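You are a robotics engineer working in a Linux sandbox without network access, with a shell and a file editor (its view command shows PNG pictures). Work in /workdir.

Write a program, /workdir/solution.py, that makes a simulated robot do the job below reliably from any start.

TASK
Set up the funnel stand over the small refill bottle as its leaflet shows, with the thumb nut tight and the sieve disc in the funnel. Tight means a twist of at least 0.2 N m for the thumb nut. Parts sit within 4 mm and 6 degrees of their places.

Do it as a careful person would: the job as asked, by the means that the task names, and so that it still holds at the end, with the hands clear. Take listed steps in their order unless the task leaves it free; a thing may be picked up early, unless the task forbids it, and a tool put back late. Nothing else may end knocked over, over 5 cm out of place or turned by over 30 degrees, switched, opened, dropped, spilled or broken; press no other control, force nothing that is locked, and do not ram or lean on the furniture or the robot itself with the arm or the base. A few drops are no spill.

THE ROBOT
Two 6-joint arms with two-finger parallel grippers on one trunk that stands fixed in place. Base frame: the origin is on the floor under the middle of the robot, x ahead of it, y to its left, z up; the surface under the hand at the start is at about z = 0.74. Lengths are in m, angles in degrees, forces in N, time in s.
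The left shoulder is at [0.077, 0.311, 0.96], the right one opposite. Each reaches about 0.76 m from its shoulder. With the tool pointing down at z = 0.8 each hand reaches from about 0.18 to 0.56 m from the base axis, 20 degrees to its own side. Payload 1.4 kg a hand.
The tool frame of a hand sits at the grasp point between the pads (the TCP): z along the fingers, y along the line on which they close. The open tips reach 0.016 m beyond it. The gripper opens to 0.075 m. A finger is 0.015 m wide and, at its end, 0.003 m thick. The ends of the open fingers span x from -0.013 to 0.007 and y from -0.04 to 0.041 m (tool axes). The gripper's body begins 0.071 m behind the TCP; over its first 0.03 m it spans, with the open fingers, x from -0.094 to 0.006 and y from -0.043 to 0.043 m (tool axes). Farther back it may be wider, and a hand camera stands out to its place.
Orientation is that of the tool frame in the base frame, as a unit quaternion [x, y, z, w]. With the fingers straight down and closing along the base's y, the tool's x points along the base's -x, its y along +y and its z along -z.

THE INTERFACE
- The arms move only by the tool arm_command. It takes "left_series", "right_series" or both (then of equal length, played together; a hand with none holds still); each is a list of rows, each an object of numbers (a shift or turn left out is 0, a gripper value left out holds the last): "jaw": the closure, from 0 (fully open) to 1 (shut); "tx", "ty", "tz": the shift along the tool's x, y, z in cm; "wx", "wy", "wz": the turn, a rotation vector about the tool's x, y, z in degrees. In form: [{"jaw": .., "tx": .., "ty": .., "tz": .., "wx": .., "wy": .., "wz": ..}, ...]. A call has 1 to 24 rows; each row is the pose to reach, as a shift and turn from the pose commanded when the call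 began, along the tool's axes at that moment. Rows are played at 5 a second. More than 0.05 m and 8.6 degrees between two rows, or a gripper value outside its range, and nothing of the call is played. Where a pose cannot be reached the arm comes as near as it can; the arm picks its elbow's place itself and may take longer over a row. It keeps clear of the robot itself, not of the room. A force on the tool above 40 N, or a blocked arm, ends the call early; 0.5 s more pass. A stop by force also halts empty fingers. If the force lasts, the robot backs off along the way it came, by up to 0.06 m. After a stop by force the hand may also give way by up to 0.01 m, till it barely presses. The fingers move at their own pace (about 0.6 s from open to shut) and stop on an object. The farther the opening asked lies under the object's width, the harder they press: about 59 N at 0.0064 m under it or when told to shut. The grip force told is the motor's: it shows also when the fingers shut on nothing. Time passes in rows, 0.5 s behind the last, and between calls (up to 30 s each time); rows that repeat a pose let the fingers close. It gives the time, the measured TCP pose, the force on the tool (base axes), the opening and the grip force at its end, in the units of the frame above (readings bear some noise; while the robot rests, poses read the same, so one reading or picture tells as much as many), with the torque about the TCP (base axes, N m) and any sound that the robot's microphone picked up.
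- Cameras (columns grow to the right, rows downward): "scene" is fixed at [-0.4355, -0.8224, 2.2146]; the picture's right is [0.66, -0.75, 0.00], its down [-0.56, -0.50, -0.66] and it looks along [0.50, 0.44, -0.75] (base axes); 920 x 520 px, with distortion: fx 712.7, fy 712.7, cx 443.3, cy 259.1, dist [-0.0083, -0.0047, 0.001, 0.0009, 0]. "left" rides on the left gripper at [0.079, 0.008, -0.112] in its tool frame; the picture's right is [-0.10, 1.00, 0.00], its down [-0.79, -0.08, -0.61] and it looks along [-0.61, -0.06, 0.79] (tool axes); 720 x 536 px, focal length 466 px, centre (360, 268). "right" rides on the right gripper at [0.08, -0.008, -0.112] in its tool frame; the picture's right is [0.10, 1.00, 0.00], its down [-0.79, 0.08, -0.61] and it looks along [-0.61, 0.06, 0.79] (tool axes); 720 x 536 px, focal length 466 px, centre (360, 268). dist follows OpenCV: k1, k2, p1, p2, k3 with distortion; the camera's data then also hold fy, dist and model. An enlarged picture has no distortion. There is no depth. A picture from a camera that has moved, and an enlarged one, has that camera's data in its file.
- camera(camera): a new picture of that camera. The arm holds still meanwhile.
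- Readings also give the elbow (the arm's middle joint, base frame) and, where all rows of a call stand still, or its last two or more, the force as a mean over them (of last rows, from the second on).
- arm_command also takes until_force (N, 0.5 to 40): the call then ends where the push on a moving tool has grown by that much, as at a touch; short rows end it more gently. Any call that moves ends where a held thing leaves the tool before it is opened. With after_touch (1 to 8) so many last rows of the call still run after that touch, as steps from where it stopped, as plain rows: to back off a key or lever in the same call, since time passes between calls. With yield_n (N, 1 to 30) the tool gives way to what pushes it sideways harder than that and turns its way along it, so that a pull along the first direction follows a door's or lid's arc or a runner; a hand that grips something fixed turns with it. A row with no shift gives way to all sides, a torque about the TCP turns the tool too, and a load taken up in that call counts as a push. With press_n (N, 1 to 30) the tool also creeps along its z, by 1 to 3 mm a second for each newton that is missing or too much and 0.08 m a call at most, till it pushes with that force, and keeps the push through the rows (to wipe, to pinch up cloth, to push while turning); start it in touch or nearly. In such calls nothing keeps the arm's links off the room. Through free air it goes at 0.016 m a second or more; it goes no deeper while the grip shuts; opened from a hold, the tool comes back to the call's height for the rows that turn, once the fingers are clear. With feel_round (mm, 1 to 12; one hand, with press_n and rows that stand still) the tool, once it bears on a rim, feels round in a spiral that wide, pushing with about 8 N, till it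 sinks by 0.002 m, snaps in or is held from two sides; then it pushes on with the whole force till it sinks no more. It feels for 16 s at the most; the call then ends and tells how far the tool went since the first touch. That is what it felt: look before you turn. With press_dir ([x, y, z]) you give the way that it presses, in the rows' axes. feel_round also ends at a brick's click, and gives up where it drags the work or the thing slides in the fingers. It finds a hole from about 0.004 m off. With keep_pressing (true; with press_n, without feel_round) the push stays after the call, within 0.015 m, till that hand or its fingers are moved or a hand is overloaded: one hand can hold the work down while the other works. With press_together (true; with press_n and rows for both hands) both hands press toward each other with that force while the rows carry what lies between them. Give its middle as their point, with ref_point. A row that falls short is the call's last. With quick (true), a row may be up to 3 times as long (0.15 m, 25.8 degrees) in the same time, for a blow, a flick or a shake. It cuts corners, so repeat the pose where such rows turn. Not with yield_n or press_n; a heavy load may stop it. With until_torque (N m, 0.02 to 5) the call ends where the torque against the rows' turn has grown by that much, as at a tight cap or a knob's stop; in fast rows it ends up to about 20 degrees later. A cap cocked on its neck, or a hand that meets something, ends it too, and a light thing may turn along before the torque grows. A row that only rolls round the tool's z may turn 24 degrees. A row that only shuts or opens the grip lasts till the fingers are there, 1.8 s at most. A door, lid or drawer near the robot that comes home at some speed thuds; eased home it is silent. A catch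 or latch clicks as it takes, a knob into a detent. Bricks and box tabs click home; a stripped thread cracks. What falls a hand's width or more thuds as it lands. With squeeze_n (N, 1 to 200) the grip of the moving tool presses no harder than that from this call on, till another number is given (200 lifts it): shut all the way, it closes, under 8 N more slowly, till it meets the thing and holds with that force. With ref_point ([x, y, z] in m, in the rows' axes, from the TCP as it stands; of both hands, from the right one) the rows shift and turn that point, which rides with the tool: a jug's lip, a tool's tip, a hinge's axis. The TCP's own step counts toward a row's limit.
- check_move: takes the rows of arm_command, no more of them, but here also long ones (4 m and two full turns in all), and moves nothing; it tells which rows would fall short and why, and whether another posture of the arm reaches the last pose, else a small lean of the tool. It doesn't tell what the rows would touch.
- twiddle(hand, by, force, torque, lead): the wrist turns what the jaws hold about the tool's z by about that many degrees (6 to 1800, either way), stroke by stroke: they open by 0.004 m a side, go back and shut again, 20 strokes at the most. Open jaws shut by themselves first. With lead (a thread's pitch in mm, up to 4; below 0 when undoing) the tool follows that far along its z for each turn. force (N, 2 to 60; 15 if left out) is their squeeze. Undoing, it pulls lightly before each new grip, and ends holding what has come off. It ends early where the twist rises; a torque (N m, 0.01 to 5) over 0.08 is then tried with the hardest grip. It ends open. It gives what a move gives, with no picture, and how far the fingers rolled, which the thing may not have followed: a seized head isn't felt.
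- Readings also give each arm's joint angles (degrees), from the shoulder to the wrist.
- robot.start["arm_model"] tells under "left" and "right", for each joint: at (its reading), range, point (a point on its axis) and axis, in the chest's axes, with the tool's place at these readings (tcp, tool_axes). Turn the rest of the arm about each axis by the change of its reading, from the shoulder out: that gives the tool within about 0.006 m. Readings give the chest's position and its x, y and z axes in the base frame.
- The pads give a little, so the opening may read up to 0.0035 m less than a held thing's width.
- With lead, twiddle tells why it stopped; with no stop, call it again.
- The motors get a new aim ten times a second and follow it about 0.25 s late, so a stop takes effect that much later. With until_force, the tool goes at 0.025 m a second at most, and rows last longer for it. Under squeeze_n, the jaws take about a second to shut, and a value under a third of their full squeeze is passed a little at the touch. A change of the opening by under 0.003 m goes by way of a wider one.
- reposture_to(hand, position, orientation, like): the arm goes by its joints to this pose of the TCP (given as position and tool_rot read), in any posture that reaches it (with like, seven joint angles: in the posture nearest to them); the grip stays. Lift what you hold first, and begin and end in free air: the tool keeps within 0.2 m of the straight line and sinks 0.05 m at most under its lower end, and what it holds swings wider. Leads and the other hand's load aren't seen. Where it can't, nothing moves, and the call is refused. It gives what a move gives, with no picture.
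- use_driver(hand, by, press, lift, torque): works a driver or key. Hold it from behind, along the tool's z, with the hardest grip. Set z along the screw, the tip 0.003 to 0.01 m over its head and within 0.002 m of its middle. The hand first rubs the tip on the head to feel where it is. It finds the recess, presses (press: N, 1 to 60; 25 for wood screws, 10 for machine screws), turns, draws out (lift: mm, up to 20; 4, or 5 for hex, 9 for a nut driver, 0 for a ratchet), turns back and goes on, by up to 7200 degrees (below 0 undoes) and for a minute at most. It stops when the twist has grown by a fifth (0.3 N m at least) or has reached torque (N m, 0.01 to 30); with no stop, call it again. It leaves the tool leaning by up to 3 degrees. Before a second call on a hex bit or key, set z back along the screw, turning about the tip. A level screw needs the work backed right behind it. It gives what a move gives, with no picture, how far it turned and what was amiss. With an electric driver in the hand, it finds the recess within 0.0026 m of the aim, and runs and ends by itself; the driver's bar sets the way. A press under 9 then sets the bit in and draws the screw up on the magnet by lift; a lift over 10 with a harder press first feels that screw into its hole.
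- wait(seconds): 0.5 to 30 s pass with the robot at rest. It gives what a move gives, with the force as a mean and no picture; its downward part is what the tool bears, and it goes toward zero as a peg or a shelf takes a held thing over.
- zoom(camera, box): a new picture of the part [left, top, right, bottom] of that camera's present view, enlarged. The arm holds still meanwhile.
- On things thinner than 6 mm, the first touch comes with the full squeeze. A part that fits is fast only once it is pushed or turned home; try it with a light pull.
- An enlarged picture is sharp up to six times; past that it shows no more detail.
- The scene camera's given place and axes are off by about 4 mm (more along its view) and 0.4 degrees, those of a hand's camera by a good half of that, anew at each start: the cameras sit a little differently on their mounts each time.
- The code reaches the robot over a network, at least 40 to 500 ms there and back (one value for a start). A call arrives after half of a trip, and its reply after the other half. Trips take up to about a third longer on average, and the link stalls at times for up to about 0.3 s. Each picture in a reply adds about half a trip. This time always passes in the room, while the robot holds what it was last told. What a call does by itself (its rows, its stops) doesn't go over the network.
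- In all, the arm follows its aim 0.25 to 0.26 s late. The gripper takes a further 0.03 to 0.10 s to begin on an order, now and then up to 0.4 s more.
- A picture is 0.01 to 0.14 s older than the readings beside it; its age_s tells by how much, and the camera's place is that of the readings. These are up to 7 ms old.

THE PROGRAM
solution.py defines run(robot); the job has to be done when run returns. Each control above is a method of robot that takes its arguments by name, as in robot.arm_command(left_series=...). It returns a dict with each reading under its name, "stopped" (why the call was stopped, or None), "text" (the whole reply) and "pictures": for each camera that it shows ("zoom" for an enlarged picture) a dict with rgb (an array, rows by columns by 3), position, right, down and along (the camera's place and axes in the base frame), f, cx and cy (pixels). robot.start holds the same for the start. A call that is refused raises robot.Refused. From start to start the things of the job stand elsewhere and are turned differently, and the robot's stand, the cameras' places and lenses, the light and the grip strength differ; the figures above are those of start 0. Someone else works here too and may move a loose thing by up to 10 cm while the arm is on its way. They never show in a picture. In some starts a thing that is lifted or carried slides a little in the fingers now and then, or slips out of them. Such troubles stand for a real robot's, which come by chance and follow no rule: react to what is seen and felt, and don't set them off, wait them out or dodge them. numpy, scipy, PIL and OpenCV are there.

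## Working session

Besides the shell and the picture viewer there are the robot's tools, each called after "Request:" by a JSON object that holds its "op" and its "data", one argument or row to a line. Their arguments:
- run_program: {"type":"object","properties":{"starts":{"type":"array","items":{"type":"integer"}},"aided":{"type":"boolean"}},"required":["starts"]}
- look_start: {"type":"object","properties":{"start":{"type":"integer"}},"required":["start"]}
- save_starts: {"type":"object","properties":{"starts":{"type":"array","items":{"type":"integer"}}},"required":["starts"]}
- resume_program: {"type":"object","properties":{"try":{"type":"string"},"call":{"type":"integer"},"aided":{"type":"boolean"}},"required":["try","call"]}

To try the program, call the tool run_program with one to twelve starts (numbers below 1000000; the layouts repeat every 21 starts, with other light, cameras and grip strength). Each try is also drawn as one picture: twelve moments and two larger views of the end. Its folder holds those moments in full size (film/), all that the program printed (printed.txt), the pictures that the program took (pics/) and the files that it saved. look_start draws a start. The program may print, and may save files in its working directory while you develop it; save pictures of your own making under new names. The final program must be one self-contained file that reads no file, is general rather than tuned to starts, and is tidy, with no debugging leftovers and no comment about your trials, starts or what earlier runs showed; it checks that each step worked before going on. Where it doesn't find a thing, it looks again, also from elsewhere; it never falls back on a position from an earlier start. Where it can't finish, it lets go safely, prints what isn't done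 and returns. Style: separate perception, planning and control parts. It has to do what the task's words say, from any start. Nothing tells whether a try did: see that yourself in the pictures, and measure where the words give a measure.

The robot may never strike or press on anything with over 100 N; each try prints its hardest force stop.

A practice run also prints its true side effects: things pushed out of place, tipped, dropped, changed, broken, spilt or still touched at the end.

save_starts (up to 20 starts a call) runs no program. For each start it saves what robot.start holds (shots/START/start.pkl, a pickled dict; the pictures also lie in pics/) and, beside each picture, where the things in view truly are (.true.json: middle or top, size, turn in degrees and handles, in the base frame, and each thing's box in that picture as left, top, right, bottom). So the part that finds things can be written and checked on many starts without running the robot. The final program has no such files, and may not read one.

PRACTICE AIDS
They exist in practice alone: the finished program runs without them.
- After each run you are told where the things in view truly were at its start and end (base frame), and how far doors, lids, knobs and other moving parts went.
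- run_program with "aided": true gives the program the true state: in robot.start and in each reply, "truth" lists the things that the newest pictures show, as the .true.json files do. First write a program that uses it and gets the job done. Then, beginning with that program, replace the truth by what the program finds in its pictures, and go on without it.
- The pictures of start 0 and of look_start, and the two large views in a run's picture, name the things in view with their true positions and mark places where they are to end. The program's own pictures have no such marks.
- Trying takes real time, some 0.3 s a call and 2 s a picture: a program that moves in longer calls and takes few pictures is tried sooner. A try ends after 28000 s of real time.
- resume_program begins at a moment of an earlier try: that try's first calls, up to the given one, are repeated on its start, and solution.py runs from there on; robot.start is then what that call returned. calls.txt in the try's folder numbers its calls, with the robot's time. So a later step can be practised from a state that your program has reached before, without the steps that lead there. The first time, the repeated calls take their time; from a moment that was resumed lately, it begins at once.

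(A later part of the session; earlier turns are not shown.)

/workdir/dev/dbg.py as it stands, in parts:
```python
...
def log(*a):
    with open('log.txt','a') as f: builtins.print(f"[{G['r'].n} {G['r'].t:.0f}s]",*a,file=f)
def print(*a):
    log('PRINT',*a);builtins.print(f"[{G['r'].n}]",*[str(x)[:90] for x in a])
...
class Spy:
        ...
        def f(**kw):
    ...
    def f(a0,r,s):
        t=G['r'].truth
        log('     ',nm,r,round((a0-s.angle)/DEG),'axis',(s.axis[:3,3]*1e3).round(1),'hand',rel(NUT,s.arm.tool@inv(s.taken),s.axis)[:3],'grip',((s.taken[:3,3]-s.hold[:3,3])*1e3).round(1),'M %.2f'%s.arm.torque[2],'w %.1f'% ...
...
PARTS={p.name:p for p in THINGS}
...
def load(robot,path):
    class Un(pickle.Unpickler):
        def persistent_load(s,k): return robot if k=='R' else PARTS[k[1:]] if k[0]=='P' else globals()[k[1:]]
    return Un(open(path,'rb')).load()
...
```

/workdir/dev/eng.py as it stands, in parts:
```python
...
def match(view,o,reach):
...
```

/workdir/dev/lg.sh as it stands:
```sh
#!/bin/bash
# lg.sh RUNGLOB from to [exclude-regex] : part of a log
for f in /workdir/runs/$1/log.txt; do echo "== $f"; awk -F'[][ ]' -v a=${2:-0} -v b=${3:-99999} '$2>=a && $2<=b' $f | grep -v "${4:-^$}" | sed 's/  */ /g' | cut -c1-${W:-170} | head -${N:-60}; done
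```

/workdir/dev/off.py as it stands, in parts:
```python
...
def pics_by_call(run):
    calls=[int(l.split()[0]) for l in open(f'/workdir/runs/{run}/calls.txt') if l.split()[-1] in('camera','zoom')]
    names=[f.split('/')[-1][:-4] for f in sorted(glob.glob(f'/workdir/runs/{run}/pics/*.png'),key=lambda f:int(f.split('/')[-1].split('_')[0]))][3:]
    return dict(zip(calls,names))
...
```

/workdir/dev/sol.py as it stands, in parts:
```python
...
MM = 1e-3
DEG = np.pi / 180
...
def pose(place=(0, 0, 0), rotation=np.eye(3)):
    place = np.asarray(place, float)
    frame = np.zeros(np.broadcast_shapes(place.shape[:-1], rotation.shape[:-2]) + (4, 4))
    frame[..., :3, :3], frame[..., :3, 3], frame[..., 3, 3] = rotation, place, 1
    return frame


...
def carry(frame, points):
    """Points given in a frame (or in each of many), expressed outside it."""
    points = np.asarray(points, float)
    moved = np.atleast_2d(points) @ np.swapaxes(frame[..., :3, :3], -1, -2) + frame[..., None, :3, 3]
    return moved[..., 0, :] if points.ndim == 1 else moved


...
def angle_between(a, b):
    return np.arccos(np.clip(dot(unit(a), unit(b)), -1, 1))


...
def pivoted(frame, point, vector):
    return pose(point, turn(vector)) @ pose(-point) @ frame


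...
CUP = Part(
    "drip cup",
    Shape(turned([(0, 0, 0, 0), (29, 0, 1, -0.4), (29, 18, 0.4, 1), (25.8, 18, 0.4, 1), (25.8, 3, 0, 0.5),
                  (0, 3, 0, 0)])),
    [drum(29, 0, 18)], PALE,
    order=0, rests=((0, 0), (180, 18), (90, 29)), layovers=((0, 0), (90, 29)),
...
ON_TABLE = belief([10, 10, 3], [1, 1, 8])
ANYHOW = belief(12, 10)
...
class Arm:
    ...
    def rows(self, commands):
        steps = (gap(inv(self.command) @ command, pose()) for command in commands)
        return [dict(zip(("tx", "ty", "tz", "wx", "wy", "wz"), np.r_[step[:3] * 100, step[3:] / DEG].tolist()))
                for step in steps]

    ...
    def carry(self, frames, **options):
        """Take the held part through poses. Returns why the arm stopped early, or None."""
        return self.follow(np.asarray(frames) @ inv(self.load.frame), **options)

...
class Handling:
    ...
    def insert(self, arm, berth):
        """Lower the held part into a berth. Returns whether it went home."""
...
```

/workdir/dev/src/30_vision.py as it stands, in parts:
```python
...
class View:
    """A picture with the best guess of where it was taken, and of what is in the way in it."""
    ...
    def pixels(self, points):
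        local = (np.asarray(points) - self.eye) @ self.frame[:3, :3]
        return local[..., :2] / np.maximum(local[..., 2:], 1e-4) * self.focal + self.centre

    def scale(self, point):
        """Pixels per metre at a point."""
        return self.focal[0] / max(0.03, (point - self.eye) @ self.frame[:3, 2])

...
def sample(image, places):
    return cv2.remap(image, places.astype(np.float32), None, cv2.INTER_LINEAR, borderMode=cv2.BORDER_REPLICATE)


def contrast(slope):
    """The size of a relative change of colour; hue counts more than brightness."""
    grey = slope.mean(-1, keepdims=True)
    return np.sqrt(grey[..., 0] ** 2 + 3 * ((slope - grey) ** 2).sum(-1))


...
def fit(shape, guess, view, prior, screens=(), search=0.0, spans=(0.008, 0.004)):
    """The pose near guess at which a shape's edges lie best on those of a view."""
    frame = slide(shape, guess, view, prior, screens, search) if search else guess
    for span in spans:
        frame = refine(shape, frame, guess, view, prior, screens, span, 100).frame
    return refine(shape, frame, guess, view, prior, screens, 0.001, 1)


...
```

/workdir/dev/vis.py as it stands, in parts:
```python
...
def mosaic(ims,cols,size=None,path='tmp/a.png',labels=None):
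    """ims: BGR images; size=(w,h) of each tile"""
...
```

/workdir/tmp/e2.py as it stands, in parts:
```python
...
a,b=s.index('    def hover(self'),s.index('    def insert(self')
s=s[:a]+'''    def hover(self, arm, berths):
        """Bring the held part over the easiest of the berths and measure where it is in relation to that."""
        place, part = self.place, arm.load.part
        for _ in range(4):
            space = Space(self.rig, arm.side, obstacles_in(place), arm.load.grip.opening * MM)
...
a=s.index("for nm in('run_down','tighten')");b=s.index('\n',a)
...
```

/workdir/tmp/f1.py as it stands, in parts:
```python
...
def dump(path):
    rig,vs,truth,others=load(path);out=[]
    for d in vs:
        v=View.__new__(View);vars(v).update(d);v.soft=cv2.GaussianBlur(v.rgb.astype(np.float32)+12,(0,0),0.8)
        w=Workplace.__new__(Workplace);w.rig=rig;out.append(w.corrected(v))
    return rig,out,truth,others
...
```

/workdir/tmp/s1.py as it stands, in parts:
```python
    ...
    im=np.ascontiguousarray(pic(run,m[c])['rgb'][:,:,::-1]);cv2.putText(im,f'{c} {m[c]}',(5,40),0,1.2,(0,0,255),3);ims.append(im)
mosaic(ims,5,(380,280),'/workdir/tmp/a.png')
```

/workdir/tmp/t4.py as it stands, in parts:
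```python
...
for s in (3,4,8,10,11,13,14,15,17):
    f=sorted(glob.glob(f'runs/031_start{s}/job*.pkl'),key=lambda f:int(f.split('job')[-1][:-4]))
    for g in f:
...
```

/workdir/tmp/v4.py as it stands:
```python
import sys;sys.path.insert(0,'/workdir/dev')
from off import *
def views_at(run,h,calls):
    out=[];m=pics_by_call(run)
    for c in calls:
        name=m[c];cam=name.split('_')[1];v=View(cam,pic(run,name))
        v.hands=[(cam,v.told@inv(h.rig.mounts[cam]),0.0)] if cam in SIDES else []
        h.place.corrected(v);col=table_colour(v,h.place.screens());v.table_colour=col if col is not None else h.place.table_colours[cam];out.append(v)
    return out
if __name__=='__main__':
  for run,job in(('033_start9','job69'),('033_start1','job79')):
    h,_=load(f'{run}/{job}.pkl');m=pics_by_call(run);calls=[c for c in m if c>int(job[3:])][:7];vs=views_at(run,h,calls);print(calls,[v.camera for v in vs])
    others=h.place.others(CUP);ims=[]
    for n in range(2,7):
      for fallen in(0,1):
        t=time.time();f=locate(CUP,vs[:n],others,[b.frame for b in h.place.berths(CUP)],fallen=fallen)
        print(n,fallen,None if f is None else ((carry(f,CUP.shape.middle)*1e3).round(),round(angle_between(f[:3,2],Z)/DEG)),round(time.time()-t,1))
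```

```bash
cd /workdir; W=210 N=110 dev/lg.sh '037_start120' 45 230 'carry\|descend'
```

```text
== /workdir/runs/037_start120/log.txt
[47 139s] base ['left'] 1 0.75/0.81 [524. -56. 740.]
[47 139s] find leaflet 17 [690. -20. 741.] 61 T:[0.78, -0.016, 0.873] y-91.0 t0
[47 139s] find holder 17 [565. 204. 742.] 1 T:[0.56, 0.21, 0.78] y-90.0 t0
[47 139s] find post 17 [566. 155. 756.] 0 T:[0.56, 0.16, 0.849] y-90.0 t0
[47 139s] find bottle 17 [ 494. -285. 740.] 1 T:[0.49, -0.277, 0.802] y39.0 t0
[47 139s] find funnel 17 [492. 261. 738.] 0 T:[0.484, 0.263, 0.779] y8.0 t0
[47 139s] find ring arm 17 [424. 175. 740.] 0 T:[0.421, 0.236, 0.746] y87.0 t0
[47 139s] find thumb nut 17 [512. 82. 740.] 0 T:[0.506, 0.088, 0.747] y147.0 t0
[47 139s] find drip cup 17 [378. 14. 740.] 0 T:[0.374, 0.019, 0.749] y-87.0 t0
[47 139s] find sieve disc 17 [ 394. -206. 738.] 0 T:[0.39, -0.199, 0.755] y-17.0 t0
[49 180s] MOVE cpu 42
[49 180s] TAKE drip cup right 0 lean 22 cost 0.0 -> base
[52 189s] examine drip cup 0.62/1.00 0.62/1.00 0.75/1.00 ('at', [376.0, 14.0, 740.0], 'tilt', 0, 'd', [-2.6, -0.1, -0.7, -0.2, 0.1, -0.0]) T:[0.374, 0.019, 0.749] y-87.0 t0 d1
[54 192s] examine drip cup 0.59/1.00 0.59/1.00 0.81/1.00 ('at', [375.0, 14.0, 758.0], 'tilt', 180, 'd', [-1.0, 0.2, 18.8, -11.5, -179.5, -0.1]) T:[0.374, 0.019, 0.749] y-87.0 t0 d2
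[54 192s] PRINT Setback: the drip cup is not where it was.
[54 192s] MOVE cpu 44
[54 192s] TAKE drip cup right 1 lean 53 cost 6.1 -> (array([ 0.3, -0.3, 0.8]), 90)
[57 230s] examine drip cup 0.79/1.00 0.78/1.00 0.70/1.00 ('at', [378.0, 14.0, 760.0], 'tilt', 180, 'd', [2.9, 0.0, 1.4, 0.2, -0.1, -0.0]) T:[0.374, 0.019, 0.749] y-87.0 t0 d3
[59 233s] examine drip cup 0.77/1.00 0.78/1.00 0.73/1.00 ('at', [376.0, 16.0, 760.0], 'tilt', 180, 'd', [-1.3, 1.6, 0.2, -0.0, -0.0, -0.0]) T:[0.374, 0.019, 0.749] y-87.0 t0 d4
[62 238s] grip w 56.4 miss [-0.9 0.3 0.6] shift [ 1.7 1.7 0. 0.1 -0.3 -0.3]
[64 239s] load |79 [-0.6 0.4 1.8 0.1 0.7 -0.2] w 56.4 d5
[68 249s] load |70 87 |73 94 |69 0 [-1.6 0.3 -0.8 0.3 -1.3 -0.3] w 56.4 d6
[74 258s] insert True
[78 263s] examine drip cup 0.76/1.00 0.77/1.00 0.61/1.00 ('at', [266.0, -269.0, 769.0], 'tilt', 90, 'd', [-3.6, 0.1, -0.5, 0.2, -0.0, 0.3]) T:[0.265, -0.254, 0.769] y-180.0 t90 d7
[78 263s] MOVE cpu 82
[78 263s] TAKE drip cup right 0 lean -37 cost 1.6 -> base
[81 274s] examine drip cup 0.47/1.00 0.51/1.00 0.70/1.00 ('at', [264.0, -253.0, 769.0], 'tilt', 90, 'd', [-1.9, 15.7, 0.5, 175.8, 0.7, 37.2]) T:[0.265, -0.254, 0.769] y-180.0 t90 d8
[81 274s] PRINT Setback: the drip cup is not where it was.
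[81 274s] MOVE cpu 82
[81 274s] TAKE drip cup right 0 lean -37 cost 1.8 -> base
[84 286s] examine drip cup 0.57/1.00 0.58/1.00 0.76/1.00 ('at', [266.0, -269.0, 769.0], 'tilt', 90, 'd', [1.6, -15.4, -0.5, -167.3, -0.5, 65.1]) T:[0.265, -0.254, 0.769] y-180.0 t90 d9
[84 286s] PRINT Setback: the drip cup is not where it was.
[84 286s] MOVE cpu 83
[84 286s] TAKE drip cup right 0 lean -37 cost 2.0 -> base
[87 298s] examine drip cup 0.46/1.00 0.52/1.00 0.68/1.00 ('at', [264.0, -253.0, 769.0], 'tilt', 89, 'd', [-1.8, 15.1, -0.1, 178.7, 0.1, 3.7]) T:[0.265, -0.254, 0.769] y-180.0 t90 d10
[87 298s] PRINT Setback: the drip cup is not where it was.
[87 298s] MOVE cpu 83
[87 298s] TAKE drip cup right 0 lean -44 cost 2.1 -> base
[90 310s] examine drip cup 0.57/1.00 0.58/1.00 0.79/1.00 ('at', [266.0, -268.0, 769.0], 'tilt', 90, 'd', [1.7, -14.4, 0.0, -177.8, 0.2, 18.9]) T:[0.265, -0.254, 0.769] y-180.0 t90 d11
[90 310s] PRINT Setback: the drip cup is not where it was.
[90 310s] MOVE cpu 84
[90 310s] TAKE drip cup right 0 lean -45 cost 3.0 -> base
[94 338s] examine drip cup 0.47/1.00 0.47/1.00 0.74/1.00 ('at', [264.0, -254.0, 769.0], 'tilt', 90, 'd', [-1.6, 13.8, 0.9, 140.2, 0.3, -112.4]) T:[0.265, -0.254, 0.769] y-180.0 t90 d12
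[94 338s] PRINT Setback: the drip cup is not where it was.
[94 338s] MOVE cpu 98
[94 338s] TAKE drip cup right 0 lean -38 cost 3.0 -> base
[97 364s] examine drip cup 0.58/1.00 0.57/1.00 0.76/1.00 ('at', [266.0, -268.0, 769.0], 'tilt', 90, 'd', [1.9, -13.7, -0.7, -154.5, -0.2, -91.3]) T:[0.265, -0.254, 0.769] y-180.0 t90 d13
[97 364s] PRINT Setback: the drip cup is not where it was.
[97 364s] MOVE cpu 112
[97 364s] TAKE drip cup right 0 lean -30 cost 3.4 -> base
[100 390s] examine drip cup 0.64/1.00 0.64/1.00 0.74/1.00 ('at', [265.0, -272.0, 769.0], 'tilt', 90, 'd', [-1.7, -4.2, 0.2, -0.7, -0.0, 0.1]) T:[0.265, -0.254, 0.769] y-180.0 t90 d14
[102 392s] examine drip cup 0.70/1.00 0.71/1.00 0.76/1.00 ('at', [265.0, -271.0, 770.0], 'tilt', 91, 'd', [0.2, 0.5, 0.9, -0.6, -0.0, -0.5]) T:[0.265, -0.254, 0.769] y-180.0 t90 d15
[105 397s] grip w 56.0 miss [-0.1 1.1 -0.1] shift [-1.5 -0.9 -1.3 -0.2 0.3 -0. ]
[107 399s] load |68 |66 |65 [-0.2 0.5 0.3 -0.1 0.9 0.2] w 56.0 d16
[115 419s] load |80 74 91 [-1. -0.1 0.2 0.1 0.1 -0.1] w 56.0 d17
[115 419s] right 0.62/0.75 0.81/0.84 [-0.5 0.1 -1.9 -0.7 0.4 0. ] d18
[115 419s] left 0.52/0.84 0.78/0.57 [-2. -0.6 -2.1 0.1 -0. 0. ] d19
[115 419s] scene 0.63/0.34 0.93/0.09 [-2.5 0.5 -0.9 -0.1 -0.2 0. ] d20
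[115 419s] gauge drip cup [-2.1 -0.2 -2. -0.2 0.1 -0. ] sd 0.8 T:[0.52, -0.083, 0.797] y151.0 t179
[126 451s] insert False
[133 456s] load |78 82 80 [-2.2 0.3 -0.1 -0.1 0.2 0.1] w 56.0 d21
[133 456s] right 0.58/0.75 0.79/0.86 [ 1.3 -1. -2.3 -0.6 0. 0. ] d22
[133 456s] left 0.52/0.85 0.82/0.55 [-0.1 -1.7 -2.4 0. -0.2 0. ] d23
[133 456s] scene 0.61/0.32 0.86/0.12 [-0.8 -1.2 -1.1 -0.2 -0.3 -0. ] d24
[133 456s] gauge drip cup [-0.4 -1. -2.3 -0.3 -0.2 0. ] sd 0.5 T:[0.522, -0.087, 0.796] y151.0 t179
[142 478s] insert True
[148 482s] right 0.68/0.74 0.78/0.87 [-1.2 -0.1 -0.1 -0.1 -1. 0. ] d25
[148 482s] left 0.55/0.64 0.60/0.89 [-0.9 0.9 -0.2 -1.2 -0.8 0. ] d26
[148 482s] scene 0.77/0.41 0.61/0.58 [-0.6 0.1 -0. 3.1 -1.9 -0. ] d27
[148 482s] gauge drip cup [-0.6 -0. -0.3 -0.2 -1.1 -0. ] sd 0.4 T:[0.52, -0.085, 0.767] y151.0 t180
[148 482s] MOVE cpu 131
[148 482s] TAKE bottle right 0 lean 23 cost 0.0 -> drip cup
[153 503s] examine bottle 0.79/1.00 0.79/1.00 ('at', [493.0, -287.0, 740.0], 'tilt', 1, 'd', [-1.0, -1.8, 0.6, -0.4, 0.4, -0.0]) T:[0.49, -0.277, 0.802] y39.0 t0 d28
[155 505s] examine bottle 0.78/1.00 0.78/1.00 ('at', [494.0, -286.0, 741.0], 'tilt', 1, 'd', [0.3, 0.2, 0.3, -0.1, -0.0, 0.0]) T:[0.49, -0.277, 0.802] y39.0 t0 d29
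[162 515s] grip w 46.9 miss [-0. 0.6 0.2] shift [ 0.5 -0.4 1. -0.2 -0.2 -0.3]
[164 516s] load |71 |71 |62 |47 |47 [ 0.2 1.5 2.4 -0.2 0.6 0.1] w 46.9 d30
[172 531s] load |77 74 83 |78 73 83 |42 50 47 |51 50 47 |51 50 47 [-0.7 -0.5 0.3 -0.1 0.2 0. ] w 46.5 d31
[172 531s] right 0.65/0.28 0.77/0.85 [ 1.2 -1.3 -1.3 -0. 0. 0. ] d32
[172 531s] left 0.49/0.92 0.74/0.48 [-2. -3. 3. 1.5 0. 0. ] d33
[172 531s] scene 0.64/0.61 0.84/0.45 [-0.3 1.9 0.5 0.2 -1.1 0. ] d34
[172 531s] gauge bottle [-2.4 -1.4 3.7 0.2 -0.3 -0. ] sd 0.6 T:[0.518, -0.085, 0.872] y98.0 t0
[183 564s] insert False
[190 569s] load |77 73 82 |77 73 82 |75 73 81 |52 52 47 |52 53 48 [ 0.8 0.8 3.9 0.2 1. -0.1] w 46.7 d35
[190 569s] right 0.61/0.32 0.78/0.87 [ 1.3 0.2 -1.3 -0. 0.2 0. ] d36
[190 569s] left 0.48/0.77 0.73/0.52 [-2.2 -1.3 3.3 1.4 0. -0. ] d37
[190 569s] scene 0.64/0.58 0.83/0.43 [-0.7 3. 1.1 0.2 -1.1 0. ] d38
[190 569s] gauge bottle [-1.9 0.5 2.6 -0.3 -0.3 0. ] sd 1.2 T:[0.518, -0.082, 0.866] y98.0 t1
[201 602s] insert False
[208 606s] load |78 77 83 |78 77 83 |62 75 75 |51 53 49 |51 53 49 [-0.6 -0.4 2.9 0. 0.6 -0. ] w 46.7 d39
[208 606s] right 0.63/0.29 0.79/0.85 [ 1.7 -1.4 -1.1 -0. 0.1 -0. ] d40
[208 606s] left 0.49/0.81 0.77/0.47 [-1.8 -2.5 3.6 1.3 -0.1 0. ] d41
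[208 606s] scene 0.62/0.59 0.84/0.47 [ 0.3 1.8 0.5 0.1 -1.2 -0. ] d42
[208 606s] gauge bottle [-2. -1.5 3.9 0.2 -0.4 -0. ] sd 0.6 T:[0.519, -0.086, 0.867] y98.0 t0
[219 639s] insert False
[221 642s] PRINT Setback: the bottle would not go into its place.
[221 642s] MOVE cpu 138
[225 650s] load |73 0 |73 0 |73 0 |47 0 |47 0 [ 0.4 1.7 4.5 0.2 0.5 -0.1] w 46.7 d43
```

View /workdir/runs/037_start120/film.png

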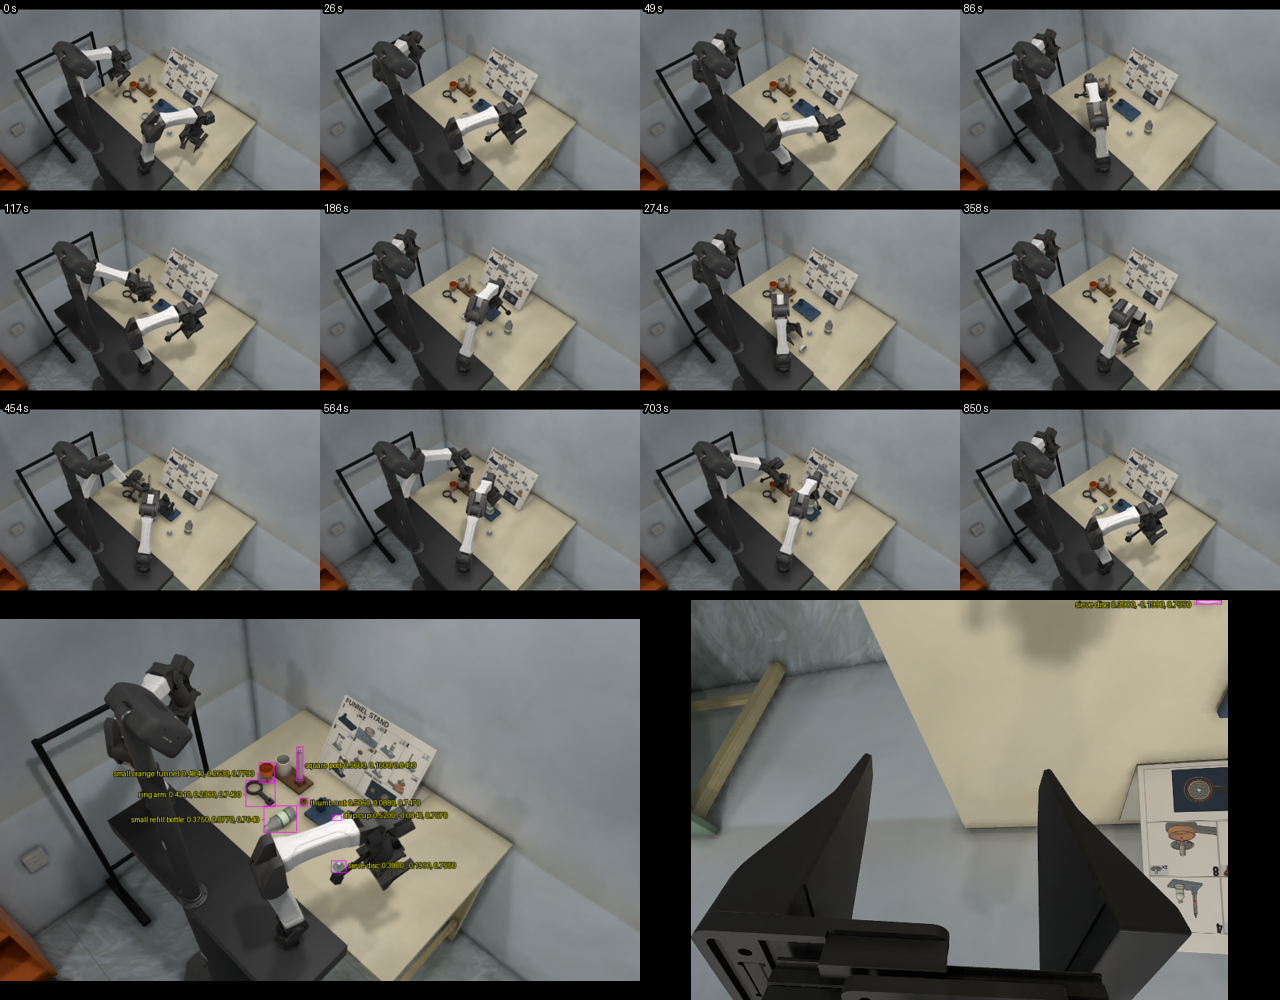

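```bash
cd /workdir; cat dev/show.py; cat tmp/s1.py; python - <<'E'
import sys;sys.path.insert(0,'/workdir/tmp')
from v4 import *
run='037_start120';h,_=load(run+'/job49.pkl');m=pics_by_call(run)
ims=[]
for c,P in ((52,[.376,.014,.749]),(54,[.376,.014,.749]),(57,[.376,.014,.749]),(59,[.376,.014,.749]),(78,[.265,-.262,.769]),(81,[.265,-.262,.769]),(84,[.265,-.262,.769]),(87,[.265,-.262,.769])):
    v=views_at(run,h,[c])[0];p=v.pixels(np.array(P));r=int(.05*v.scale(np.array(P)))
    im=cv2.getRectSubPix(v.rgb[:,:,::-1].copy(),(2*r,2*r),tuple(map(float,p)));im=cv2.resize(im,(400,400),interpolation=cv2.INTER_CUBIC);cv2.putText(im,str(c),(3,18),0,.6,(0,0,255),2);ims.append(im)
mosaic(ims,4,(400,400),'/workdir/tmp/a.png')
E
```

```text
import sys,glob;sys.path.insert(0,'/workdir/dev')
from vis import *
d=glob.glob(f'/workdir/runs/{sys.argv[1]}*')[0];fs=sorted(glob.glob(d+'/d*.jpg'))
if len(sys.argv)>2: fs=eval(f'fs[{sys.argv[2]}]') if ':' in sys.argv[2] else [fs[int(i)-1] for i in sys.argv[2].split(',')]
cols=2 if len(fs)<=4 else 3 if len(fs)<=9 else 4 if len(fs)<=12 else 5;w=1800//cols
mosaic([cv2.imread(f) for f in fs],cols,(min(w,800),int(min(w,800)*.7)),'/workdir/tmp/a.png');print(len(fs))
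import sys;sys.path.insert(0,'/workdir/dev')
from off import *
run=sys.argv[1];m=pics_by_call(run);ims=[]
for c in [c for c in m if int(sys.argv[2])<=c<=int(sys.argv[3])][:20]:
    im=np.ascontiguousarray(pic(run,m[c])['rgb'][:,:,::-1]);cv2.putText(im,f'{c} {m[c]}',(5,40),0,1.2,(0,0,255),3);ims.append(im)
mosaic(ims,5,(380,280),'/workdir/tmp/a.png')
```

View /workdir/tmp/a.png

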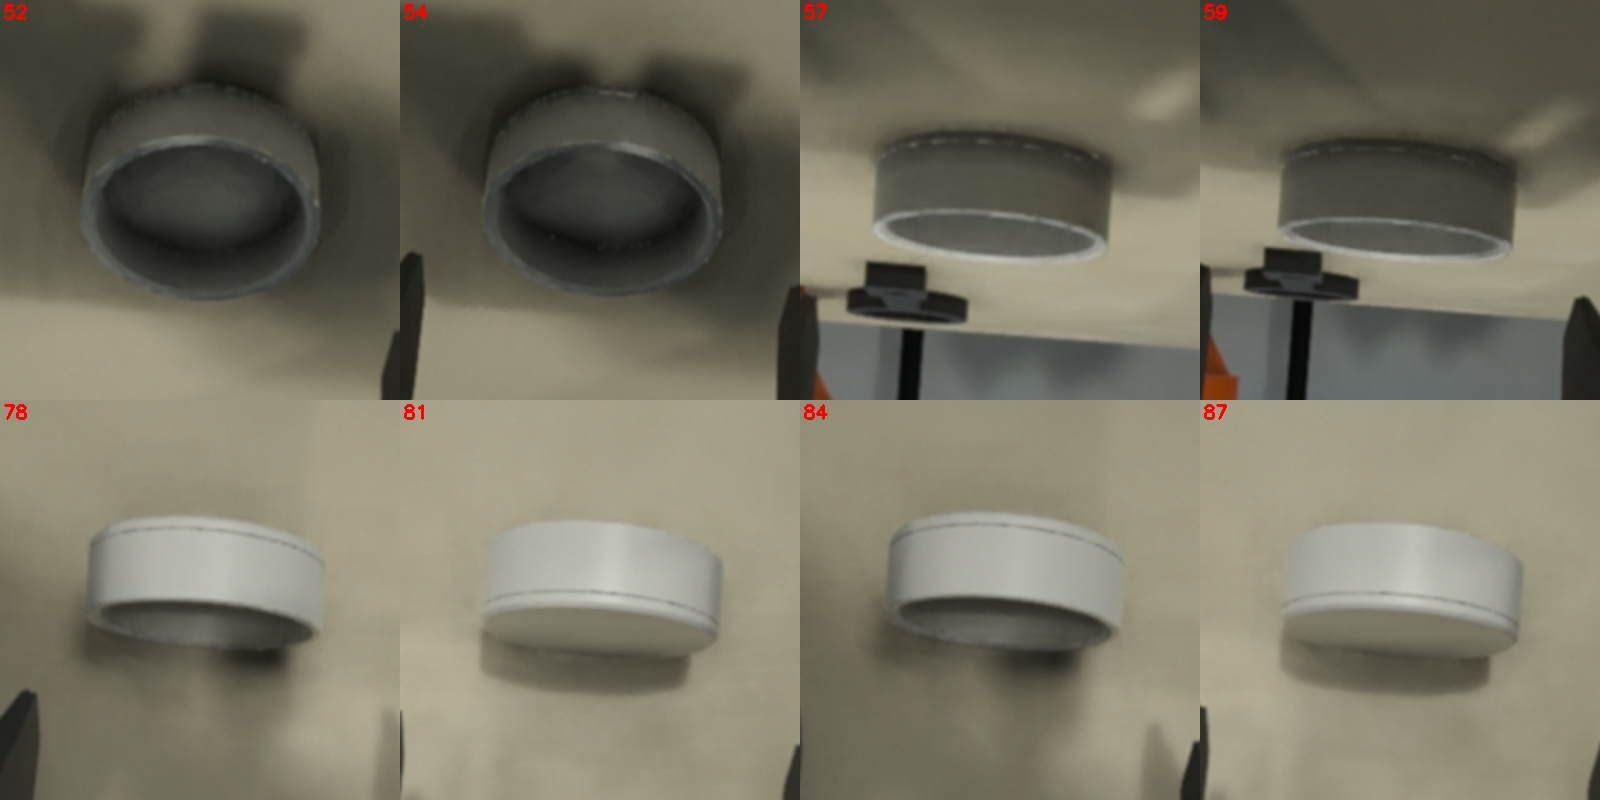

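```bash
cd /workdir; cat > tmp/c1.py <<'E'
import sys,re,os;sys.path.insert(0,'/workdir/tmp')
from v4 import *
name=sys.argv[1];part=PARTS[name];data=[]
for d in sorted(glob.glob('runs/03[0-9]_start*')):
    run=d[5:]
    if not os.path.exists(d+'/log.txt'): continue
    jobs=sorted(int(f.split('job')[1][:-4]) for f in glob.glob(d+'/job*.pkl'));m=pics_by_call(run);cache={}
    for l in open(d+'/log.txt'):
        r=re.match(r"\[(\d+) \d+s\]  examine "+name+r" (.*?) \('at', (\[.*?\]), 'tilt', (\d+).*T:(\[.*?\]) y(\S+) t(\d+)",l)
        if not r: continue
        c=int(r[1]);j=max(x for x in jobs if x<c)
        try:
            if j not in cache: cache[j]=load(f'{run}/job{j}.pkl')[0]
            h=cache[j];v=views_at(run,h,[c])[0]
        except Exception as e: print(run,c,repr(e)[:60]);continue
        data.append(dict(run=run,call=c,job=j,at=np.array(eval(r[3]))*1e-3,tilt=int(r[4]),truth=eval(r[5]),yaw=float(r[6]),ttilt=int(r[7]),view={k:x for k,x in vars(v).items() if k not in('soft','screens')},prev=h.place.loose.get(part),scores=r[2]))
pickle.dump(data,open(f'tmp/set_{name.split()[-1]}.pkl','wb'))
import collections;print(len(data),collections.Counter((d['tilt']//15*15,d['ttilt']//15*15) for d in data))
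E
time python tmp/c1.py 'drip cup' | tail -8; df -h /workdir | tail -1
```

```text
298 Counter({(0, 0): 276, (90, 90): 11, (165, 15): 4, (180, 15): 3, (180, 0): 3, (75, 90): 1})
/dev/vda        252G   11G   71G  13% /
real	0m11.653s
user	0m10.094s
sys	0m1.564s
```

```bash
cd /workdir; cat > tmp/c2.py <<'E'
import sys,re,os;sys.path.insert(0,'/workdir/tmp')
from v4 import *
def mk(d):
    v=View.__new__(View);vars(v).update(d['view']);v.soft=cv2.GaussianBlur(v.rgb.astype(np.float32)+12,(0,0),0.8);v.screens=[];return v
def flip(part,f): return pivoted(f,carry(f,part.shape.middle),np.pi*f[:3,0])
def ring(f,r,z): a=np.arange(48)*2*np.pi/48;return carry(f,np.c_[r*np.cos(a),r*np.sin(a),np.full(48,z)]*MM)
def feat(f,v,r1=27,r2=23):
    z=18 if carry(inv(f),v.eye)[2]>.009 else 0
    a,b=(np.log(sample(v.soft,v.pixels(ring(f,r,z))[None])[0]) for r in(r1,r2))
    c=contrast(a-b);return np.percentile(c,[25,50,75]),90-angle_between(v.eye-f[:3,3],f[:3,2])/DEG
if __name__=='__main__':
    data=pickle.load(open('tmp/set_cup.pkl','rb'));rows=[]
    for d in data:
        v=mk(d)
        if d['tilt']<10: f=pose(d['at'])
        elif d['tilt']>170: f=pose(d['at']-.018*Z)
        else:
            if d['prev'] is None: continue
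            f=d['prev']
        a=fit(CUP.shape,f,v,ON_TABLE if d['tilt']<10 else ANYHOW,(),.01);b=fit(CUP.shape,flip(CUP,a.frame),v,ON_TABLE,(),.005)
        best=max(a,b,key=lambda x:x.score);p,el=feat(best.frame,v)
        rows.append((p[1],d['run'],d['call'],d['tilt'],d['ttilt'],round(el),'%.2f %.2f | %.0f %.0f'%(a.score,b.score,a.evidence,b.evidence),(p*100).round().tolist()))
    for r in sorted(rows)[:32]: print(*r[1:])
    print([r[1:] for r in rows if r[1]=='037_start120'][:4])
E
python tmp/c2.py
```

```text
037_start120 78 90 90 -32 0.00 0.00 | -0 -0 [0.0, 1.0, 1.0]
037_start120 102 91 90 0 0.71 0.74 | 42 18 [1.0, 2.0, 3.0]
034_start0 84 90 90 -43 0.82 0.41 | 23 -7 [1.0, 2.0, 9.0]
034_start0 82 90 90 -39 0.85 0.51 | 25 7 [1.0, 2.0, 9.0]
037_start120 87 89 90 -10 0.52 0.68 | 9 14 [2.0, 4.0, 8.0]
037_start120 100 90 90 -4 0.64 0.74 | 24 18 [3.0, 4.0, 5.0]
037_start120 94 90 90 -20 0.47 0.75 | 3 18 [2.0, 5.0, 9.0]
037_start120 81 90 90 -11 0.51 0.64 | 8 12 [2.0, 6.0, 8.0]
033_start1 113 178 24 11 0.47 0.43 | 3 -1 [2.0, 6.0, 17.0]
033_start16 69 0 0 -19 0.73 0.74 | 36 18 [6.0, 10.0, 34.0]
033_start1 116 179 24 -1 0.50 0.50 | 3 3 [2.0, 12.0, 27.0]
033_start1 92 176 24 -18 0.38 0.44 | -9 -0 [3.0, 12.0, 27.0]
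033_start16 79 1 0 -20 0.72 0.74 | 36 18 [6.0, 12.0, 35.0]
031_start15 57 1 0 -40 0.63 0.86 | 31 26 [8.0, 14.0, 35.0]
037_start120 57 180 0 -12 0.70 0.78 | 31 21 [8.0, 15.0, 23.0]
033_start16 66 0 0 -28 0.62 0.64 | 22 12 [8.0, 15.0, 38.0]
034_start15 59 1 0 -40 0.63 0.86 | 31 25 [9.0, 16.0, 36.0]
033_start9 124 0 8 -54 0.60 0.78 | 13 10 [11.0, 16.0, 21.0]
033_start19 66 1 0 -26 0.67 0.74 | 28 18 [7.0, 16.0, 37.0]
033_start9 106 0 8 -54 0.59 0.75 | 12 9 [10.0, 16.0, 22.0]
037_start112 58 0 0 -40 0.62 0.70 | 22 15 [6.0, 17.0, 33.0]
037_start120 97 90 90 -12 0.57 0.76 | 15 19 [12.0, 17.0, 23.0]
033_start19 85 0 0 -19 0.60 0.63 | 20 11 [6.0, 17.0, 26.0]
037_start115 54 1 0 -42 0.65 0.79 | 27 21 [13.0, 17.0, 33.0]
032_start15 59 1 0 -40 0.64 0.90 | 33 28 [9.0, 17.0, 38.0]
033_start20 63 1 0 -27 0.64 0.67 | 25 13 [8.0, 18.0, 42.0]
032_start19 60 0 0 -43 0.66 0.69 | 28 14 [9.0, 18.0, 36.0]
033_start9 136 8 8 -42 0.35 0.43 | -13 -1 [12.0, 18.0, 37.0]
032_start16 61 0 0 -31 0.62 0.68 | 22 14 [8.0, 19.0, 33.0]
031_start8 69 0 0 -40 0.68 0.88 | 40 27 [9.0, 19.0, 51.0]
033_start1 97 180 24 17 0.41 0.35 | -5 -6 [11.0, 19.0, 32.0]
033_start16 74 0 0 -28 0.64 0.68 | 25 14 [9.0, 19.0, 42.0]
[('037_start120', 52, 0, 0, -41, '0.62 0.75 | 16 10', [11.0, 23.0, 43.0]), ('037_start120', 54, 180, 0, -39, '0.58 0.80 | 18 21', [8.0, 23.0, 36.0]), ('037_start120', 57, 180, 0, -12, '0.70 0.78 | 31 21', [8.0, 15.0, 23.0]), ('037_start120', 59, 180, 0, -7, '0.75 0.79 | 37 21', [15.0, 20.0, 32.0])]
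```

```bash
cd /workdir; W=230 N=50 dev/lg.sh '037_start120' 221 325 'descend\|carry\|  left \|  right \|  scene '; awk '$1>=302 && $1<=306' runs/037_start120/raw.txt | cut -c1-700
```

```text
== /workdir/runs/037_start120/log.txt
[221 642s] PRINT Setback: the bottle would not go into its place.
[221 642s] MOVE cpu 138
[225 650s] load |73 0 |73 0 |73 0 |47 0 |47 0 [ 0.4 1.7 4.5 0.2 0.5 -0.1] w 46.7 d43
[231 659s] insert True
[235 663s] examine bottle 0.78/1.00 0.78/1.00 ('at', [387.0, 80.0, 741.0], 'tilt', 1, 'd', [-2.6, 0.3, 1.5, 0.2, -0.6, 0.0]) T:[0.382, 0.084, 0.802] y114.0 t0 d44
[235 663s] MOVE cpu 139
[235 663s] TAKE bottle right 0 lean 23 cost 0.0 -> drip cup
[239 678s] examine bottle 0.78/1.00 0.78/1.00 ('at', [386.0, 80.0, 741.0], 'tilt', 1, 'd', [-1.0, -0.5, -0.5, 0.4, 0.5, 0.0]) T:[0.382, 0.084, 0.802] y114.0 t0 d45
[241 681s] examine bottle 0.77/1.00 0.78/1.00 ('at', [385.0, 81.0, 741.0], 'tilt', 1, 'd', [-1.8, 1.3, 0.5, 0.1, 0.0, 0.0]) T:[0.382, 0.084, 0.802] y114.0 t0 d46
[247 690s] grip w 46.4 miss [ 0.8 -0. -0.1] shift [ 0.1 0.2 0.5 0. -0. 0.2]
[249 691s] load |75 |75 |43 |48 |48 [-0.9 0.3 3. 0.4 1.1 -0.2] w 46.4 d47
[255 704s] load |78 72 80 |76 73 78 |53 19 41 |51 48 49 |50 48 49 [-0.6 -0.1 -0.6 -0.1 -0.4 0. ] w 46.4 d48
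[255 704s] gauge bottle [-2.9 -0.6 3.9 0.7 -0.2 0. ] sd 0.7 T:[0.519, -0.086, 0.873] y81.0 t1
[266 737s] insert False
[273 742s] load |78 81 79 |79 81 78 |74 80 76 |51 50 53 |50 50 54 [ 0. 0.6 3.3 0.4 0.4 -0.2] w 46.4 d52
[273 742s] dropped [2] of 3
[273 742s] gauge bottle [-2.2 -0.7 3. 0.3 0.2 -0. ] sd 0.7 T:[0.52, -0.084, 0.868] y96.0 t1
[284 775s] insert False
[291 780s] load |81 80 75 |80 80 75 |74 79 72 |49 49 51 |50 49 51 [ 0.2 0.6 3.3 0.3 0.5 -0.1] w 46.6 d56
[291 780s] gauge bottle [-3.1 -1.3 3.1 0.4 0. -0. ] sd 0.6 T:[0.519, -0.086, 0.867] y95.0 t1
[301 810s] insert False
[303 812s] PRINT Setback: the bottle would not go into its place.
[303 812s] MOVE cpu 146
[304 815s] TEXT ['right hand out of reach, approached as far as the arm can: row 8 (row 8: the arm would meet the other arm; short by 0.006 m and 1.0 degrees)']
[304 815s] PRINT Setback: the right arm did not get through (out of reach).
[304 815s] MOVE cpu 146
[305 816s] TEXT ['right hand out of reach, approached as far as the arm can: row 1 (row 1: the arm would meet the other arm; short by 0.023 m and 4.0 degrees)']
[305 816s] PRINT Setback: the right arm did not get through (out of reach).
[305 816s] MOVE cpu 146
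[306 817s] TEXT ['right hand out of reach, approached as far as the arm can: row 1 (row 1: the arm would meet the other arm; short by 0.025 m and 4.0 degrees)']
[306 817s] PRINT Setback: the right arm did not get through (out of reach).
[306 817s] MOVE cpu 146
[307 818s] TEXT ['right hand out of reach, approached as far as the arm can: row 1 (row 1: the arm would meet the other arm; short by 0.024 m and 4.0 degrees)']
[307 818s] PRINT Setback: the right arm did not get through (out of reach).
[307 818s] MOVE cpu 147
[308 819s] TEXT ['right hand out of reach, approached as far as the arm can: row 1 (row 1: the arm would meet the other arm; short by 0.025 m and 4.0 degrees)']
[308 819s] PRINT Setback: the right arm did not get through (out of reach).
[308 819s] MOVE cpu 147
[309 820s] TEXT ['right hand out of reach, approached as far as the arm can: row 1 (row 1: the arm would meet the other arm; short by 0.023 m and 4.0 degrees)']
[309 820s] PRINT Setback: the right arm did not get through (out of reach).
[309 820s] MOVE cpu 147
[310 821s] TEXT ['right hand out of reach, approached as far as the arm can: row 1 (row 1: the arm would meet the other arm; short by 0.023 m and 4.0 degrees)']
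[310 821s] PRINT Setback: the right arm did not get through (out of reach).
[310 821s] MOVE cpu 147
[311 822s] TEXT ['right hand out of reach, approached as far as the arm can: row 1 (row 1: the arm would meet the other arm; short by 0.023 m and 4.0 degrees)']
[311 822s] PRINT Setback: the right arm did not get through (out of reach).
[311 822s] MOVE cpu 147
[312 823s] TEXT ['right hand out of reach, approached as far as the arm can: row 1 (row 1: the arm would meet the other arm; short by 0.025 m and 4.0 degrees)']
[312 823s] PRINT Setback: the right arm did not get through (out of reach).
[312 823s] MOVE cpu 147
302 right 1 {'tx': -0.41, 'ty': -0.19, 'tz': -0.3, 'wx': 0.33, 'wy': -0.69, 'wz': -0.27} {} [0.5132, -0.0849, 0.8555] [21.7, 47.4, 0.0, 66.4, 49.5, 68.8, -43.2] [-6.9, -4.1, -2.4] [0.06, -0.12, 0.02] ["right joints allow a turn about the tool's z of: [160.0, -70.0]"]
303 right 3 {'tx': -1.39, 'ty': 0.13, 'tz': -2.98, 'wx': 0.14, 'wy': 0.07, 'wz': 0.07} {} [0.5124, -0.0869, 0.8817] [21.6, 46.3, 0.0, 62.3, 55.1, 68.9, -43.2] [3.0, 0.5, -0.1] [0.0, 0.03, -0.03] ["right joints allow a turn about the tool's z of: [160.0, -70.0]"]
304 right 12 {'tx': -7.44, 'ty': 18.86, 'tz': 9.12, 'wx': -20.12, 'wy': 1.73, 'wz': -40.88} {} [0.4381, 0.0252, 0.8624] [37.2, 49.6, 0.0, 60.4, 58.4, 66.9, -58.5] [-6.6, -8.7, -1.2] [0.39, 0.24, 0.0] ['right hand out of reach, approached as far as the arm can: row 8 (row 8: the arm would meet the other arm; short by 0.006 m and 1.0 degrees)', "right joints allow a turn about the tool's z of: [180.0, 0.0]"]
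305 right 5 {'tx': -5.01, 'ty': 5.65, 'tz': 4.5, 'wx': -8.34, 'wy': -0.54, 'wz': -13.56} {} [0.4383, 0.0251, 0.8627] [37.2, 49.5, 0.0, 60.4, 58.4, 66.9, -58.5] [-0.7, -6.0, 0.1] [0.29, 0.34, -0.02] ['right hand out of reach, approached as far as the arm can: row 1 (row 1: the arm would meet the other arm; short by 0.023 m and 4.0 degrees)', "right joints allow a turn about the tool's z of: [180.0, 0.0]"]
306 right 5 {'tx': -5.01, 'ty': 5.66, 'tz': 4.53, 'wx': -8.34, 'wy': -0.54, 'wz': -13.56} {} [0.4382, 0.0252, 0.8626] [37.2, 49.5, 0.0, 60.4, 58.4, 66.9, -58.5] [0.2, -5.2, 0.7] [0.28, 0.34, -0.06] ['right hand out of reach, approached as far as the arm can: row 1 (row 1: the arm would meet the other arm; short by 0.025 m and 4.0 degrees)', "right joints allow a turn about the tool's z of: [180.0, 0.0]"]
```

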